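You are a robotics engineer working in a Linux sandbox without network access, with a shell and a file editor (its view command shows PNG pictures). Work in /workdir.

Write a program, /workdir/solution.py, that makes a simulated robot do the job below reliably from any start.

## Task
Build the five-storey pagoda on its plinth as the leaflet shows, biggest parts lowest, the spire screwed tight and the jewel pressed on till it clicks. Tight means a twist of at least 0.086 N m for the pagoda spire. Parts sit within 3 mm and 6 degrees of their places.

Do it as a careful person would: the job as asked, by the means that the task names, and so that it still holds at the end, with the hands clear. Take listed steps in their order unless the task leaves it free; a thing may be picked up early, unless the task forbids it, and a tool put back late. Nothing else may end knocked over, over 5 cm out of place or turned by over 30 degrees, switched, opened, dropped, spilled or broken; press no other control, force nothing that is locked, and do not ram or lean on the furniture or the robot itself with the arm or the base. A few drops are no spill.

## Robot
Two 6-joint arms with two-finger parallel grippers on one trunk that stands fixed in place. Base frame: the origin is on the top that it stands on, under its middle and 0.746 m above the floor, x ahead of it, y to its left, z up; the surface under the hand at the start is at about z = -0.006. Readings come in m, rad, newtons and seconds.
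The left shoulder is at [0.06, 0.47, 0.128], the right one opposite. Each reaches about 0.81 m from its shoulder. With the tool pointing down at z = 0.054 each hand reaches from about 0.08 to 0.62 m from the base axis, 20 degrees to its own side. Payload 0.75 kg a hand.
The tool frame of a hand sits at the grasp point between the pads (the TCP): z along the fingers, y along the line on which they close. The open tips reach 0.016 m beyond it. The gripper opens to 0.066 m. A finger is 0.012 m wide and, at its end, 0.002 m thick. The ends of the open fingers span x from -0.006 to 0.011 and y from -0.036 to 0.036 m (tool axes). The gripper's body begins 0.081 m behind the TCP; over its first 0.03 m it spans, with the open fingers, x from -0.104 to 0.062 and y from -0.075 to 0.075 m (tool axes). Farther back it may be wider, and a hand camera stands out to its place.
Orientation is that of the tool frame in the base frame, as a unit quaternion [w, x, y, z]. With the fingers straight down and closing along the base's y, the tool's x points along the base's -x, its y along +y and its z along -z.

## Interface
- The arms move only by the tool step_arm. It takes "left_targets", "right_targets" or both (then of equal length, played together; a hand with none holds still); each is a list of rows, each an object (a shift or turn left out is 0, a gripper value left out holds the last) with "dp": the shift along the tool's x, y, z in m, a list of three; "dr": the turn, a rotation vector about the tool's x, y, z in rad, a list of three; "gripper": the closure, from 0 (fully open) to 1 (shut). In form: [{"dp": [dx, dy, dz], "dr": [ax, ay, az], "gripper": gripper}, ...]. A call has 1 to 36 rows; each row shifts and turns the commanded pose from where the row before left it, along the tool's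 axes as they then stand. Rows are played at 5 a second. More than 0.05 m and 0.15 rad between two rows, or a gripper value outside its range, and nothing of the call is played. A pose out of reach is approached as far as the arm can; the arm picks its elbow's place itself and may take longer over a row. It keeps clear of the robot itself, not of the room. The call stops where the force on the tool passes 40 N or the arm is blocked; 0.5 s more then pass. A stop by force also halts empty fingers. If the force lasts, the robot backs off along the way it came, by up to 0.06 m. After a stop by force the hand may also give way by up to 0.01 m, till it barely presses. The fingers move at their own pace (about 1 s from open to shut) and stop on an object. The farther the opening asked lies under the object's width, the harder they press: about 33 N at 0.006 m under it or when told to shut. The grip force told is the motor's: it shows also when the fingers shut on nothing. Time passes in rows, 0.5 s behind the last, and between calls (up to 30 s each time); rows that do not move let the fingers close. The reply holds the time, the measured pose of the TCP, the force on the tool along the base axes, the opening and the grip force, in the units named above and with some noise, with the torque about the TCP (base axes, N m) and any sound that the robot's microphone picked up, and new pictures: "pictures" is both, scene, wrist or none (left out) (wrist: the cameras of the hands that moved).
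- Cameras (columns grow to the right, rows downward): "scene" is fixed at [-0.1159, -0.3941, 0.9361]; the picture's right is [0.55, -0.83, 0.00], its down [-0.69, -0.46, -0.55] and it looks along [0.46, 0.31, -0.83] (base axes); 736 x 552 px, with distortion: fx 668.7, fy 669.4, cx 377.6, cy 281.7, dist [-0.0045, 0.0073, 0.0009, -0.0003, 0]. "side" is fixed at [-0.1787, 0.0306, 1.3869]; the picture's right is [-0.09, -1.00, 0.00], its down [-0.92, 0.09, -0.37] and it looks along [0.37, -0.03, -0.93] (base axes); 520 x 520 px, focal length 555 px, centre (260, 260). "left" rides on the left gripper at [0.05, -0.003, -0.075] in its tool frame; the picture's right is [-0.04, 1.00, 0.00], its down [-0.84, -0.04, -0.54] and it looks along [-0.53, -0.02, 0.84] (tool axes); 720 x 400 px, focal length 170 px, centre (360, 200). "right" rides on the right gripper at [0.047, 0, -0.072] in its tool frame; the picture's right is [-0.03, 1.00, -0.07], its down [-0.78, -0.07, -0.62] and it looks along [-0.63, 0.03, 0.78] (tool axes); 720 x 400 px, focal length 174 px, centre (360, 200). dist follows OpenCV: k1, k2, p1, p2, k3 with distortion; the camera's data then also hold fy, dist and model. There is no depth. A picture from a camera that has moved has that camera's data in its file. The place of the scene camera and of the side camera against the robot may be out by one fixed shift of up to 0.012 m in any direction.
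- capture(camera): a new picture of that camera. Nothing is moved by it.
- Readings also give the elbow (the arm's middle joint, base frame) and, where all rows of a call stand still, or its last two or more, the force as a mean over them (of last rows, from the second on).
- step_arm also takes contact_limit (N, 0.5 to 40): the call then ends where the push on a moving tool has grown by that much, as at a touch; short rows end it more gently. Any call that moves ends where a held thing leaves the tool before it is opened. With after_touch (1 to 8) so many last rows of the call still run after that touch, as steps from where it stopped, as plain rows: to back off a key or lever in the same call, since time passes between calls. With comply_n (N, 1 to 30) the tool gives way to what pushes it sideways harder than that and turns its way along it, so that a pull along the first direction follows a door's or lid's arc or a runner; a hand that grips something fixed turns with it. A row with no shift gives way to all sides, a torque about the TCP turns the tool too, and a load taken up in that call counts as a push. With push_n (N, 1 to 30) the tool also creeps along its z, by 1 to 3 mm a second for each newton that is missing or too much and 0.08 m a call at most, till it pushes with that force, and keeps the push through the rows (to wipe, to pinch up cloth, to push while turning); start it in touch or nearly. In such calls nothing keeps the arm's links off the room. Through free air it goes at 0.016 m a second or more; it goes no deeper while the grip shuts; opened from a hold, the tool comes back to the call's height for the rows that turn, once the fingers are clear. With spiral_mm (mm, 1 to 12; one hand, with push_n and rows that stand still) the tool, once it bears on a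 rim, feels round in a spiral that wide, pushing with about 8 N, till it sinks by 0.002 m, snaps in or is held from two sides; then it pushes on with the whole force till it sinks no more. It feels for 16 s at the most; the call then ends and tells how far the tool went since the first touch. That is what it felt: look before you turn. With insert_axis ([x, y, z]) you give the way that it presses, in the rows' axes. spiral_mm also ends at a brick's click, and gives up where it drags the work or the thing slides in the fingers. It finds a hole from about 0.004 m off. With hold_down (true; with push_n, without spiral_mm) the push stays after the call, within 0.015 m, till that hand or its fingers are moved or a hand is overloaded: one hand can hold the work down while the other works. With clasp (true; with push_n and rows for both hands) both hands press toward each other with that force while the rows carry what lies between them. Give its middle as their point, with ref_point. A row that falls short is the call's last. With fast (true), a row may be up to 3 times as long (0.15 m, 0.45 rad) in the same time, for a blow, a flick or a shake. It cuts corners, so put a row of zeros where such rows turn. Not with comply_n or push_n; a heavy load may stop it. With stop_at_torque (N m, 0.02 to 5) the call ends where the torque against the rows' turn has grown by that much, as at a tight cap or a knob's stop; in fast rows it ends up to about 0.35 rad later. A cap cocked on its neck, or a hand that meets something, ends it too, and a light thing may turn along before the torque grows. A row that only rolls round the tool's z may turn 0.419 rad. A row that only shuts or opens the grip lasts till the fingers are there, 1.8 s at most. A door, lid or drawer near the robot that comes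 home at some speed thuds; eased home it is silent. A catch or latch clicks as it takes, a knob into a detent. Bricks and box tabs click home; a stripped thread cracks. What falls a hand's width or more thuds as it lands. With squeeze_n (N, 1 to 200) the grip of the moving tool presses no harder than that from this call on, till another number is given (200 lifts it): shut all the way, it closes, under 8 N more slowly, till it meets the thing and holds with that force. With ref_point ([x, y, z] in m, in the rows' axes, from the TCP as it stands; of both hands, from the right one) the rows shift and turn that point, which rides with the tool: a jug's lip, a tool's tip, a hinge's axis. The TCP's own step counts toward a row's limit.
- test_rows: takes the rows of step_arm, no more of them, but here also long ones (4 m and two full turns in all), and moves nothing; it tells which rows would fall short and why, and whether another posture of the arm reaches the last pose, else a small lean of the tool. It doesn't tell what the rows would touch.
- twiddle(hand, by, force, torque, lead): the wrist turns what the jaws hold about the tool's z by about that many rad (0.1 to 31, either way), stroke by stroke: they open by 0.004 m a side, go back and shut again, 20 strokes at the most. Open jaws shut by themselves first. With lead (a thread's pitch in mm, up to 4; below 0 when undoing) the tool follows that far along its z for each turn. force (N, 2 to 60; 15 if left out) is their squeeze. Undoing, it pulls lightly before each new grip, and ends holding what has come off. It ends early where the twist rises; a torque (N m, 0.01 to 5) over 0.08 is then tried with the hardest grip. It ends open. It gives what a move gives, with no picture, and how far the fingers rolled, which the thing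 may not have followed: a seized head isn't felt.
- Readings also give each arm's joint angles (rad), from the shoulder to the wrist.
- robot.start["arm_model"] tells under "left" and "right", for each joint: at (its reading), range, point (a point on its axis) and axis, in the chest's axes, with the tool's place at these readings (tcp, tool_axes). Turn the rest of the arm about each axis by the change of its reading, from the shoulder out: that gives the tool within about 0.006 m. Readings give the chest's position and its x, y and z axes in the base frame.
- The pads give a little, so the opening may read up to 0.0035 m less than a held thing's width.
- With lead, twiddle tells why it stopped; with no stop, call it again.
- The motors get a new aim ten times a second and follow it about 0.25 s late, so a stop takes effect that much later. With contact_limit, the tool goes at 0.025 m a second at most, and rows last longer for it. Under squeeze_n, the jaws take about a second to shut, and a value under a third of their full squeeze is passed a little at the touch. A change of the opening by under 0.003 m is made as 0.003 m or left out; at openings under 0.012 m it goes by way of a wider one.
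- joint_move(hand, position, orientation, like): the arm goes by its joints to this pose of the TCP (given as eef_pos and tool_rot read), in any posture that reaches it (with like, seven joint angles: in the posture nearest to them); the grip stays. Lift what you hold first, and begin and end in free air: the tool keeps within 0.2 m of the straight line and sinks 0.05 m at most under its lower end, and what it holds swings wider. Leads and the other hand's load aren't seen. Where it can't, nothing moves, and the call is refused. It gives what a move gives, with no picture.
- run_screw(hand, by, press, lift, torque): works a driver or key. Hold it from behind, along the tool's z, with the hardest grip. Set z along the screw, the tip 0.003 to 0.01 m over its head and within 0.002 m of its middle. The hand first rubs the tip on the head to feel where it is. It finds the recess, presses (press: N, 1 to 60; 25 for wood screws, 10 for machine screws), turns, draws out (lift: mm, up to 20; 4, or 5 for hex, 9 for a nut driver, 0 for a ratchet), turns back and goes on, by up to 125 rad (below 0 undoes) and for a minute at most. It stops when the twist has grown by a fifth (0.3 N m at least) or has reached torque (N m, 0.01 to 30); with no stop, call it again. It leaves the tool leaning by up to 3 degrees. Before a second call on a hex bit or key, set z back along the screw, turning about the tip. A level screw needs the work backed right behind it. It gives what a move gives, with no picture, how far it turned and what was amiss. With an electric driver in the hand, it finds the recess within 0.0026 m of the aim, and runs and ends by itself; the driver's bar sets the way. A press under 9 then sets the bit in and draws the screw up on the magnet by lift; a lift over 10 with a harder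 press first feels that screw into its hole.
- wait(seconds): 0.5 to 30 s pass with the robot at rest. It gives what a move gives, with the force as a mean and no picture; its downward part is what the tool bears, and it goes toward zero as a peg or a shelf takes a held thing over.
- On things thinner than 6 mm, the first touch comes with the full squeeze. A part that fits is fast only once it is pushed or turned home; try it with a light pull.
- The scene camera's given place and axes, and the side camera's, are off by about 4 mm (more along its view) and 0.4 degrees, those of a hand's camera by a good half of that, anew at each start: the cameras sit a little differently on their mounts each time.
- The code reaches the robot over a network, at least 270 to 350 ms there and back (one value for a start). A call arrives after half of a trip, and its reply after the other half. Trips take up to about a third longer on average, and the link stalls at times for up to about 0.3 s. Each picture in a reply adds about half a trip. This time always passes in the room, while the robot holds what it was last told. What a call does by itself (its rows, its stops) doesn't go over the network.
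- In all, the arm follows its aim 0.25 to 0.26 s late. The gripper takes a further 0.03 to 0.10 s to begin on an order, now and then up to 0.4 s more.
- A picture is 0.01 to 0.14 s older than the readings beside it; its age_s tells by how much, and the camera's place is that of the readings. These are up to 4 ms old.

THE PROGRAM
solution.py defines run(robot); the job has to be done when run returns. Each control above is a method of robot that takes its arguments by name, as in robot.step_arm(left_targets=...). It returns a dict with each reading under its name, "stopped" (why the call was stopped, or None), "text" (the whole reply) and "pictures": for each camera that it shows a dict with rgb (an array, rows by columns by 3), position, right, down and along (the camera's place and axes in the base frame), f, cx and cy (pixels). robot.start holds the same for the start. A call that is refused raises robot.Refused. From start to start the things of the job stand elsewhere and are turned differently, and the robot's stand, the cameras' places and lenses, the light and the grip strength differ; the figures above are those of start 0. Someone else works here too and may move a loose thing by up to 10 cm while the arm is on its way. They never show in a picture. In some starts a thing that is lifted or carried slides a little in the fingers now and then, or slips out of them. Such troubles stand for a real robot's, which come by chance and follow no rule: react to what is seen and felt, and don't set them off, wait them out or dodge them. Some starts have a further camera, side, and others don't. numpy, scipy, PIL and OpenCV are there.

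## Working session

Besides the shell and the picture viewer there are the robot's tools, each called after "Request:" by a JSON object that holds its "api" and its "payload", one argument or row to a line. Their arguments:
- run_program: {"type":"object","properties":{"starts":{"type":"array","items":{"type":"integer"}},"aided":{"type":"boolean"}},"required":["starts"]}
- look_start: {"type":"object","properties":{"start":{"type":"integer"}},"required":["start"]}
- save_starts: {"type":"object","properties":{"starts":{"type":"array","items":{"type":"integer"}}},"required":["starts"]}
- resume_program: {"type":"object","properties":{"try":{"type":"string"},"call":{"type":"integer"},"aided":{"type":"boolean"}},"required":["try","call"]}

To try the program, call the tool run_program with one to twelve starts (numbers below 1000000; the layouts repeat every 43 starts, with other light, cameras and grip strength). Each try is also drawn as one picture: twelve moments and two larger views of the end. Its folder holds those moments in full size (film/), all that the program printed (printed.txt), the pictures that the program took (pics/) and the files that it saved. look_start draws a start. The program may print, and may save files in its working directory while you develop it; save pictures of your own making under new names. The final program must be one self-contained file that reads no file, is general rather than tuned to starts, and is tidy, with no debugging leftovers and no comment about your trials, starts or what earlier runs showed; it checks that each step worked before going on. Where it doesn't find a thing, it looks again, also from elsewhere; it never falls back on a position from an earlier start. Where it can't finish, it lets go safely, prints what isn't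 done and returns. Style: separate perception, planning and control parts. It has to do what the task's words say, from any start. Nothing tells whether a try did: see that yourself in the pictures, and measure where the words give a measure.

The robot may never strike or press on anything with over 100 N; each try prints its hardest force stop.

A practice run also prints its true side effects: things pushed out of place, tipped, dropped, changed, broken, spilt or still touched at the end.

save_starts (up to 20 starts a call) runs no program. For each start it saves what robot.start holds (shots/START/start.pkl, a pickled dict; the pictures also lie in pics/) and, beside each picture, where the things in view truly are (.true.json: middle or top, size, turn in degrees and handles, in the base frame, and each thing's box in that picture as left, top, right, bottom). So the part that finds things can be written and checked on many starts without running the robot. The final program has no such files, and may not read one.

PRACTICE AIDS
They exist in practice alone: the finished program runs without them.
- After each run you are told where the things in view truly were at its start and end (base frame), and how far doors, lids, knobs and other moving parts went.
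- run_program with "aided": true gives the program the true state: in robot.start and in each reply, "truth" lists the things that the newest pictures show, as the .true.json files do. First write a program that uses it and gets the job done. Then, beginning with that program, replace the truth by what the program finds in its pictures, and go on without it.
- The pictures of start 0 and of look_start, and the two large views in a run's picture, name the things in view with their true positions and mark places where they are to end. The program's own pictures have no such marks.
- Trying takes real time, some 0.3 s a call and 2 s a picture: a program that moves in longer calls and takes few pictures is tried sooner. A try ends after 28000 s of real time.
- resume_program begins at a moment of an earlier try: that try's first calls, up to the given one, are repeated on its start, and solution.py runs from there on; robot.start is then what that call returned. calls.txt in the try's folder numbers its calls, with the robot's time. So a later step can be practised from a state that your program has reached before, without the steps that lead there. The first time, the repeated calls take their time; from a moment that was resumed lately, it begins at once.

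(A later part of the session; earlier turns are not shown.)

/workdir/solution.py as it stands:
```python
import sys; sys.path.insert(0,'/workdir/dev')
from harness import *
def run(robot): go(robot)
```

```bash
cd /workdir && ls && ls src dev && wc -l src/* && cat build.sh
```

```text
__pycache__
build.sh
dev
pics
runs
shots
solution.py
src
start0
tools_sheet.py
view
dev:
__pycache__
ba0.py
ba1.py
dbg.py
dims.py
du.py
ed.py
ex.py
exp_jewel.py
feas.py
feas2.py
felt.py
fing.py
fit0.py
harness.py
job0.py
kin0.py
lib.py
lib_old.py
pk.py
probe.py
probe2.py
probe3.py
probe4.py
probe5.py
probe6.py
probe7.py
qv.py
rig.py
show.py
src_old
t1.py
t10.py
t2.py
t3.py
t4.py
t5.py
t6.py
t7.py
t8.py
t9.py

src:
00_geometry.py
10_shapes.py
20_vision.py
25_arm.py
30_estimate.py
35_sight.py
40_plan.py
45_grips.py
50_control.py
60_job.py
   110 src/00_geometry.py
   173 src/10_shapes.py
   178 src/20_vision.py
    68 src/25_arm.py
   249 src/30_estimate.py
   237 src/35_sight.py
   131 src/40_plan.py
   198 src/45_grips.py
   270 src/50_control.py
   484 src/60_job.py
  2098 total
#!/bin/bash
# joins src/*.py into lib.py (dev import) ; "final" also writes solution.py
cd /workdir; python3 - "$@" <<'P'
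import glob,sys
s='\n\n'.join(open(f).read() for f in sorted(glob.glob('src/*.py')))
open('dev/lib.py','w').write(s)
if 'final' in sys.argv: open('solution.py','w').write(s)
P
```

```bash
cd /workdir && cat src/60_job.py
```

```text
# ======================================================================================================
# The job: finding the parts
# ======================================================================================================

FAR, NEAR = 0.29, 0.14  # distances of the camera for a sweep and for a close look


def nearest_hand(place):
    return HANDS[int(place[1] < 0)]


def swerve(attempt):
    """An angle by which views differ from one attempt to the next."""
    return 40 * DEG * np.sin(2.4 * attempt)


class Scout:
    """Takes the cameras to where they find what is asked for."""

    LOOKOUTS = np.array(box((0.06, 0.2, 0.34, 0.48), (-0.48, -0.3, -0.1, 0.1, 0.3, 0.48), (0,)))
    STANDS = np.array(box(np.arange(0.3, 0.72, 0.012), np.arange(-0.3, 0.3, 0.02), np.arange(-30, 31, 4) * DEG))

    def __init__(self, body):
        self.body, self.estimate = body, body.estimate
        self.votes, self.surveyed = np.zeros(len(self.STANDS)), False

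    def glance(self, hand, *how, **more):
        """A view that may be out of the arm's reach; then it gives None."""
        try:
            return self.body.view(hand, *how, **more)
        except Setback:
            return None

    def survey(self, attempt):
        """Finds the plinth, the leaflet, the boards and the parts, and learns the arms' errors on the way."""
        for hand in sorted(HANDS, key=lambda hand: -self.estimate.tool(hand)[2, 3]):
            self.body.park(hand)
        for hand, side in zip(HANDS, (1, -1)):
            self.calibrate(hand, side, attempt)
            for ahead in 0.08, 0.24, 0.38, 0.5:
                sight = self.glance(hand, [ahead, 0.28 * side, 0], FAR, side * max(0, 0.45 - ahead) * 3, 0)
                if sight:
                    self.note_leaflet(sight)
                    sight.take_stock()
                    for part in SPIRE, JEWEL:
                        if part not in self.estimate.values and (part is SPIRE or SPIRE in self.estimate.values):
                            sight.search([part])
                    sight.map_boards()
        for part in PARTS[:-1]:  # the jewel is in nobody's way, and is easier to find on a cleared table
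            if part not in self.estimate.values:
                self.find(part)
        self.surveyed = True

    def calibrate(self, hand, side, attempt):
        """Looks at the plinth from several sides. Its grey stone also tells the camera's colour cast."""
        body, estimate = self.body, self.estimate
        for ahead, across in box((0.28, 0.18, 0.38), (0.08, -0.03, 0.2)):
            sight = self.glance(hand, [ahead, across * side, 0], FAR, side * 50 * DEG + swerve(attempt))
            if sight:
                sight.fit_fingers()
                sight.search([PLINTH])
                if PLINTH in sight.seen:
                    break
        else:
            raise Setback("the plinth was not found")
        cast = STONE_COLOUR / np.median(sight.colours_of(STONE), 0)
        body.gains[hand] = body.gains[hand] * cast / cast.mean() ** 0.6
        warmths = [[body.table_warmths[hand]]]
        for aside, tilt, distance in (50 * side, 15, 0.22), (0, 40, 0.26), (-50 * side, 15, 0.22):
            sight = self.glance(hand, estimate.middle(PLINTH), distance, aside * DEG, tilt * DEG)
            if sight:
                sight.fit_fingers()
                sight.search([PLINTH])
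                self.votes += sight.leaflet_votes(self.STANDS)
                warmths.append(sight.table_warmths())
        body.table_warmths[hand] = np.median(np.concatenate(warmths))

    def note_leaflet(self, sight):
        self.votes += sight.leaflet_votes(self.STANDS)
        x, y, yaw = self.STANDS[self.votes.argmax()]
        self.estimate.fixtures["leaflet"] = LEAFLET, frame(turn(Z * yaw), [x, y, self.estimate.table])

    def find(self, part, attempt=0):
        """Looks for a loose part where it was last and then all over the table, closely at whatever may be it."""
        estimate, examined = self.estimate, np.zeros((0, 3))
        last = estimate.middle(part) * [1, 1, 0] if part in estimate.values else np.mean(
            [estimate.middle(other) for other in estimate.known() if other.kind != "roof"], 0) * [0.7, 1, 0]
        estimate.forget(part)
        for place in [last, *sorted(self.LOOKOUTS, key=lambda place: norm(place - last))]:
            sight = self.glance(nearest_hand(place), place, FAR - 0.03 * (attempt % 3), swerve(attempt) * 2)
            if not sight:
                continue
            sight.take_stock()
            for spot in [] if part in sight.seen else sight.spots(part)[:3]:
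                if part not in estimate.values and (norm(examined - spot, axis=1) > 0.03).all():
                    examined = np.vstack([examined, spot])
                    self.examine(part, spot, attempt)
            if part in estimate.values:
                return

    def examine(self, part, spot, attempt):
        """Recognises a part afresh from close by, and takes a second view from another side."""
        self.estimate.forget(part)
        hand, distance, sightings = nearest_hand(spot), NEAR + 0.8 * part.shape.radius, 0
        for aside, tilt in np.array([(50, 25), (-50, 25), (0, 0)]) * DEG:
            sight = self.glance(hand, spot, distance, aside + swerve(attempt), tilt, focus=[part])
            if sight:
                sight.search([part])
                sight.map_boards()
                sightings += part in sight.seen
                if sightings != 1:
                    return

    def study(self, part, attempt):
        """Makes sure of a loose part's pose before a grip is chosen."""
        estimate = self.estimate
        if part in estimate.values:
            last = estimate.pose(part)
            self.examine(part, [*estimate.middle(part)[:2], estimate.table + 0.01], attempt)
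            if part in estimate.values:
                return
            estimate.locate(part, last)
        self.find(part, attempt)
        if part not in estimate.values:
            raise Setback(f"the {part.name} was not found")

    def tower_views(self, attempt):
        """Looks at the tower's top from several sides, and seeks the tower where it isn't seen at once."""
        estimate = self.estimate
        for aside in np.array([35, -35, 0, 70]) * DEG:
            top = estimate.tower[-1]
            sight = self.glance(self.body.working or HANDS[0], estimate.seat()[:3, 3], 0.12 if top.round else 0.18,
                                aside + swerve(attempt), (45 if top.round else 25) * DEG, focus=[top])
            if sight:
                for part in [part for part in estimate.tower if not part.round][:-3:-1]:
                    if not set(estimate.tower) & set(sight.seen):
                        sight.search([part], estimate.tower)
                yield sight

    def check_tower(self, attempt, coming=None):
        """Counts what is on the tower: also the coming part if it sits there after all, but none that has left."""
        estimate, sightings = self.estimate, Counter()
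        last = estimate.values.pop(coming, None)
        for sight in self.tower_views(attempt):
            sightings.update(list(sight.seen))
            if coming:
                estimate.expect_on_tower(coming, spread(0.7, 1.5))
                sight.follow(coming, False)
                if coming in sight.seen and estimate.count_in(coming):
                    return
                estimate.forget(coming)
            if sightings[estimate.tower[-1]] > bool(coming):
                break
        if last is not None:
            estimate.locate(coming, last)
        if not any(sightings[part] for part in estimate.tower):
            raise Setback("the tower was not found")
        while not sightings[estimate.tower[-1]]:
            estimate.tower.pop()


# ======================================================================================================
# The job: building
# ======================================================================================================

class Stacker:
    """Takes a part from where it lies and puts it on the tower."""

    ASIDES = [np.zeros(3)] * 2 + [turn(Z * way * DEG) @ X * 1.3 * MM for way in (0, 180, 90, 270)]

    def __init__(self, body, scout):
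        self.body, self.scout, self.estimate = body, scout, body.estimate
        self.lay = np.eye(4)  # how the part in the hand lay before

    def add(self, part, attempt):
        if attempt:
            self.scout.check_tower(attempt, part)
        if len(self.estimate.tower) != PARTS.index(part):
            return
        if attempt or part.round or part not in self.estimate.values:
            self.scout.study(part, attempt)
        pick = Planner(self.estimate, part, attempt, self.body.permits).pick()
        if pick.hand is None:
            raise Setback(f"the fingers can't get at the {part.name}")
        self.take(part, pick, wary=attempt < 2)
        if pick.interim is None:
            self.put_on(part, pick.hand, attempt)
        else:
            self.lay_down(part, pick.hand, pick.interim)

    def take(self, part, pick, wary):
        body, estimate, arm = self.body, self.estimate, self.body.arms[pick.hand]

        def goal(back=0.0):
            return stance(estimate, part) @ pick.grip @ shift(-back * Z)

        def check(strictly):
            sight = body.look(pick.hand, [part])
            if strictly:
                sight.take_stock()
            if (strictly and part not in sight.seen) or norm(untwist(inverse(planned) @ goal()) * TWIST_LEVERS) > 0.03:
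                raise Setback(f"the {part.name} is not where it was")
            joints = estimate.joints_for(pick.hand, goal())
            if joints is None or Surroundings(estimate, pick.hand, [part]).clearance(joints, pick.gap) < -MM:
                raise Setback(f"the way to the {part.name} is no longer free")

        planned = goal()
        arm.open_to(pick.gap)
        body.bring(pick.hand, goal() @ STAND_OFF)
        check(True)
        arm.glide(goal(0.015), 0.01)
        arm.settle(goal(0.015), leeway(1.5, 3, 1, 1), tries=2)
        check(wary)
        arm.glide(shift(2 * MM * Z) @ goal(), 0.004)
        arm.settle(goal(), leeway(1, 1, 1.2, 1.5), PAD_MIDDLE)
        if norm(arm.miss(goal(), PAD_MIDDLE)[:3]) > 4.5 * MM:
            raise Setback(f"the fingers didn't get down to the {part.name}")
        self.lay = stance(estimate, part)
        along_pads = untwist(inverse(arm.tool) @ goal()) * [1, 0, 1, 0, 1, 0]
        arm.open_to(0)
        excess, allowed = arm.gap + 1.1 * MM - part.hold_width * estimate.scale, (3 if part.round else 1.8) * MM
        if not -allowed < excess < allowed + pick.gap - opening(estimate, part):
            raise Setback(f"the fingers shut to {arm.gap / MM:.0f} mm, which doesn't suit the {part.name}")
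        estimate.attach(part, pick.hand, twist(along_pads) @ inverse(pick.grip), spread([0.7, 0.3, 0.7], [1, 1.5, 0.7]))
        arm.glide(lifted(arm.tool), 0.008)
        body.look(pick.hand, [part])

    def put_on(self, part, hand, attempt):
        body, estimate, arm = self.body, self.estimate, self.body.arms[hand]

        def goal(height=0.0, aside=0.0):
            return shift(Z * height + aside) @ estimate.seat(yaw) @ inverse(estimate.values[part])

        def check(*focus):
            if body.look(hand, focus).misses_tower() and attempt % 3 < 2:
                raise Setback("the tower is not where it was")

        cost, yaw = Planner(estimate, part, attempt).seat(hand, inverse(estimate.values[part]))
        if cost == np.inf:
            raise Setback(f"the {part.name} can't go on the tower as it is held")
        peg = peg_height(estimate)
        body.bring(hand, Surroundings(estimate, hand, HANDS).peek(goal(peg + 0.025), body.pictures[hand]))
        check(part, estimate.tower[-1])
        for aside in self.ASIDES:
            arm.glide(goal(peg + 0.014), 0.012)
            arm.glide(goal(peg + 0.005), 0.004)
            arm.settle(goal(peg + 0.004), leeway(1, 2, 0.6, 0.6), estimate.values[part])
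            check(part)
            arm.settle(goal(peg + 0.002, aside), leeway(0.5, 1.5, 0.9, 0.9), estimate.values[part])
            left = arm.lower(goal(0, aside), estimate.values[part], peg - 0.004, 0.002)
            if left < peg - 0.004:
                left = arm.lower(goal(0, aside), estimate.values[part], part.proud + 0.8 * MM, 0.005)
            if left < part.proud + 2.2 * MM:
                break
            estimate.shake_tower()
        else:
            raise Setback(f"the {part.name} didn't go on")
        self.let_go(part, hand)
        estimate.shake_tower()
        if part not in body.look(hand, [part]).seen or not estimate.count_in(part):
            raise Setback(f"the {part.name} wasn't seen to sit on the tower")

    def let_go(self, part, hand):
        arm = self.body.arms[hand]
        self.estimate.release(part, spread(1, 1.5))
        arm.open_to(arm.gap + (0.022 if part.round else 0.016))
        arm.glide(arm.tool @ STAND_OFF, 0.008)

    def lay_down(self, part, hand, pose):
        arm, in_hand = self.body.arms[hand], self.estimate.values[part]
        goal = pose @ inverse(in_hand)
        self.body.bring(hand, lifted(goal))
        arm.glide(shift(0.008 * Z) @ goal, 0.008)
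        arm.lower(goal, in_hand, -0.004, 0.0025)
        self.let_go(part, hand)

    def free_hands(self):
        """After a setback: lays down what a hand holds, or else opens it and draws it back."""
        for hand, arm in self.body.arms.items():
            part = self.estimate.held_by(hand)
            if part:
                arm.glide(shift(0.03 * Z) @ arm.tool, 0.006)
                grip = inverse(self.estimate.values[part])
                self.lay_down(part, hand, next(Planner(self.estimate, part).resting_places(hand, grip, self.lay), self.lay))
            elif hand == self.body.working:
                arm.open_to(arm.gap + 0.016)
                arm.glide(arm.tool @ STAND_OFF, 0.01)


class Finisher:
    """Screws the spire tight, squares the tower up again and presses the jewel home."""

    SNUG_TORQUE, TIGHT_TORQUE = 0.06, 0.11  # N m, beyond the joints' friction
    SLIPPING_TORQUE = 0.19  # N m, as read, with that friction in it
    HARDEST_PRESS = 33  # N

    def __init__(self, body, scout):
        self.body, self.scout, self.estimate = body, scout, body.estimate
        self.snug = self.square = self.inspected = False

    def expect(self, part, attempt):
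        if attempt:
            self.scout.check_tower(attempt)
        if part not in self.estimate.tower:
            raise Setback(f"the {part.name} is no longer on the tower")

    def straddle(self, attempt):
        """Brings open fingers round the spire from the side."""
        self.expect(SPIRE, attempt)
        estimate, strokes = self.estimate, Planner(self.estimate, SPIRE, attempt).strokes()
        if strokes is None:
            raise Setback("no hand can turn the spire where it stands")
        arm = self.body.arms[strokes.hand]
        arm.open_to(0.048)
        self.body.bring(strokes.hand, self.beside(strokes))
        if SPIRE not in self.body.look(strokes.hand, [SPIRE]).seen:
            raise Setback("the spire is not where it was")
        arm.glide(screwing_pose(estimate, strokes.middle, strokes.tilt), 0.012)
        return strokes

    def beside(self, strokes):
        return (shift(turn(Z * strokes.middle) @ [-0.045, 0, 0.01])
                @ screwing_pose(self.estimate, strokes.middle, strokes.tilt))

    def swing(self, strokes, to, **options):
        """Swings the tool round the spire's axis to the heading `to`."""
        arm, estimate = self.body.arms[strokes.hand], self.estimate
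        now = strokes.middle + wrap(heading(arm.tool[:, 1]) - np.pi / 2 - strokes.middle)
        path = [estimate.joints_for(strokes.hand, screwing_pose(estimate, yaw, strokes.tilt))
                for yaw in np.linspace(now, to, int(abs(to - now) / (5 * DEG)) + 2)[1:]]
        return arm.follow([joints for joints in path if joints is not None], 0.04, **options)

    def stroke(self, strokes, headings, torque):
        """Grips the spire at the first heading, turns it through the others and lets go. Tells whether it resisted."""
        arm = self.body.arms[strokes.hand]
        self.swing(strokes, headings[0])
        arm.settle(shift(MM * Z) @ screwing_pose(self.estimate, headings[0], strokes.tilt), leeway(1.5, 2, 2, 5),
                   PAD_MIDDLE, tries=2)
        arm.open_to(0)
        if abs(arm.gap - SPIRE.hold_width) > 4 * MM:
            raise Setback("the fingers missed the spire")
        reply = [self.swing(strokes, to, free=False, stop_at_torque=torque) for to in headings[1:]][-1]
        arm.open_to(0.045)
        return bool(reply["stopped"]) or reply[f"{strokes.hand}_wrist_torque"][2] > self.SLIPPING_TORQUE

    def withdraw(self, strokes):
        self.swing(strokes, strokes.middle)
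        self.body.arms[strokes.hand].glide(self.beside(strokes), 0.015)

    def watch(self, hand, winding=None):
        """Looks at the tower after a stroke, expecting its top roof to be wound by some angle."""
        if winding is None:
            self.estimate.shake_tower()
        else:
            self.estimate.wind_tower(winding)
        self.estimate.loosen(SPIRE, spread([0, 0, 0.7], 0))
        if not set(self.estimate.tower) & set(self.body.look(hand).seen):
            raise Setback("the tower is not where it was")

    def run_down(self, strokes):
        """Turns the spire in long strokes till it resists."""
        for count in range(int(7 * 360 * DEG / (strokes.first - strokes.last))):
            resisted = self.stroke(strokes, (strokes.first, strokes.last), self.SNUG_TORQUE)
            if resisted or count % 4 == 0:
                self.watch(strokes.hand, -7 * DEG if self.estimate.winding(ROOFS[-1]) > -3 * DEG else None)
            if resisted:
                self.snug = self.estimate.daylight(SPIRE) < 0.6 * MM
                return
        self.withdraw(strokes)
        raise Setback("the spire keeps turning")

    def tighten(self, attempt):
        """Once the spire is snug only short strokes follow, so that it can't roll far in slipping fingers. It is
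        tight when it has resisted twice, or has outlasted more strokes than the thread that was left could take."""
        strokes, resisted = self.straddle(attempt), 0
        for _ in range(8):
            if not self.snug:
                self.run_down(strokes)
            for count in range(18):
                resisted += self.stroke(strokes, strokes.middle + np.array([17, -17]) * DEG, self.TIGHT_TORQUE)
                self.snug |= resisted > 0
                if resisted == 2 or (count and not self.snug):
                    break
                self.watch(strokes.hand)
            if self.snug:
                self.estimate.fastened.add(SPIRE)
                self.snug = self.square = False
                break
        self.withdraw(strokes)

    def twist_left(self):
        return max(abs(self.estimate.winding(roof)) for roof in ROOFS)

    def square_up(self, attempt):
        """Screwing winds the storeys round within their play. The upper joints give first, so the spire is turned
        back too far, to reach the lower ones, and is then rocked to the middle."""
        strokes = self.straddle(attempt)
        windings = np.r_[self.estimate.winding(ROOFS[-1]), np.array([6.5, -3, 0]) * DEG]
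        self.stroke(strokes, strokes.middle + windings, self.SNUG_TORQUE)
        self.withdraw(strokes)
        self.watch(strokes.hand, 0.0)
        self.square = self.twist_left() < min(4.2 + 0.6 * attempt, 6) * DEG

    def inspect(self, attempt):
        self.estimate.shake_tower()
        self.scout.check_tower(attempt)
        self.square = self.twist_left() < 5.5 * DEG
        self.inspected = self.square and JEWEL in self.estimate.tower

    def press_jewel(self, attempt):
        """Presses on the jewel's tip with the backs of the shut fingers, harder and harder till it clicks."""
        self.expect(JEWEL, attempt)
        body, estimate = self.body, self.estimate
        cost, hand, yaw = Planner(estimate, JEWEL, attempt).press()
        if cost == np.inf:
            raise Setback("no hand can press on the jewel where it stands")
        arm = body.arms[hand]

        def goal(height=0.0):
            return shift(height * Z) @ pressing_pose(estimate, yaw)

        arm.open_to(0.04)
        body.bring(hand, goal(0.02) @ shift(-0.03 * Z))
        if not {SPIRE, JEWEL} & set(body.look(hand, [SPIRE]).seen):
            raise Setback("the spire is not where it was")
        arm.open_to(0)
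        arm.glide(goal(0.012), 0.008)
        arm.settle(goal(0.006), leeway(0.8, 2, 1.5, 1.5), PRESS_POINT, 4)
        arm.sounds = ""
        arm.lower(goal(), PRESS_POINT, -0.006, 0.002)
        for _ in range(16):
            if "snap" in arm.sounds or "click" in arm.sounds:
                estimate.fastened.add(JEWEL)
            if JEWEL in estimate.fastened or arm.lift > self.HARDEST_PRESS or arm.miss(goal(), PRESS_POINT)[2] > 0.006:
                break
            arm.press(goal(), PRESS_POINT, 3)
        arm.glide(goal(0.015), 0.004, free=False)
        arm.glide(arm.tool @ STAND_OFF, 0.015)


class Job:
    """Works through the leaflet's steps, trying each again after a setback."""

    TRIES = 9

    def __init__(self, robot):
        self.body = Body(robot)
        self.scout = Scout(self.body)
        self.stacker, self.finisher = Stacker(self.body, self.scout), Finisher(self.body, self.scout)

    def open_steps(self):
        estimate, finisher = self.body.estimate, self.finisher
        adding = [(part in estimate.tower, f"put the {part.name} on", functools.partial(self.stacker.add, part))
                  for part in PARTS[1:]]
        steps = [(self.scout.surveyed, "find the parts", self.scout.survey), *adding[:-1],
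                 (SPIRE in estimate.fastened, "screw the spire tight", finisher.tighten),
                 (finisher.square, "square the storeys up", finisher.square_up), adding[-1],
                 (JEWEL in estimate.fastened, "press the jewel till it clicks", finisher.press_jewel),
                 (finisher.inspected, "inspect the pagoda", finisher.inspect)]
        return [(name, action) for done, name, action in steps if not done]

    def attempt(self, name, action, *arguments):
        try:
            action(*arguments)
        except Setback as setback:
            print(f"Trying to {name}: {setback}.")
            return False
        return True

    def work(self):
        tries = Counter()
        while self.open_steps() and tries[self.open_steps()[0][0]] < self.TRIES:
            name, action = self.open_steps()[0]
            if self.body.estimate.holders or not self.attempt(name, action, tries[name]):
                self.attempt("free the hands", self.stacker.free_hands)
            tries[name] += 1
        if self.body.working:
            self.attempt("clear the hands", self.body.park, self.body.working)
        left = [name for name, _ in self.open_steps()]
        print("Not done: " + "; ".join(left) + "." if left else "The pagoda is built.")


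def run(robot):
    Job(robot).work()
```

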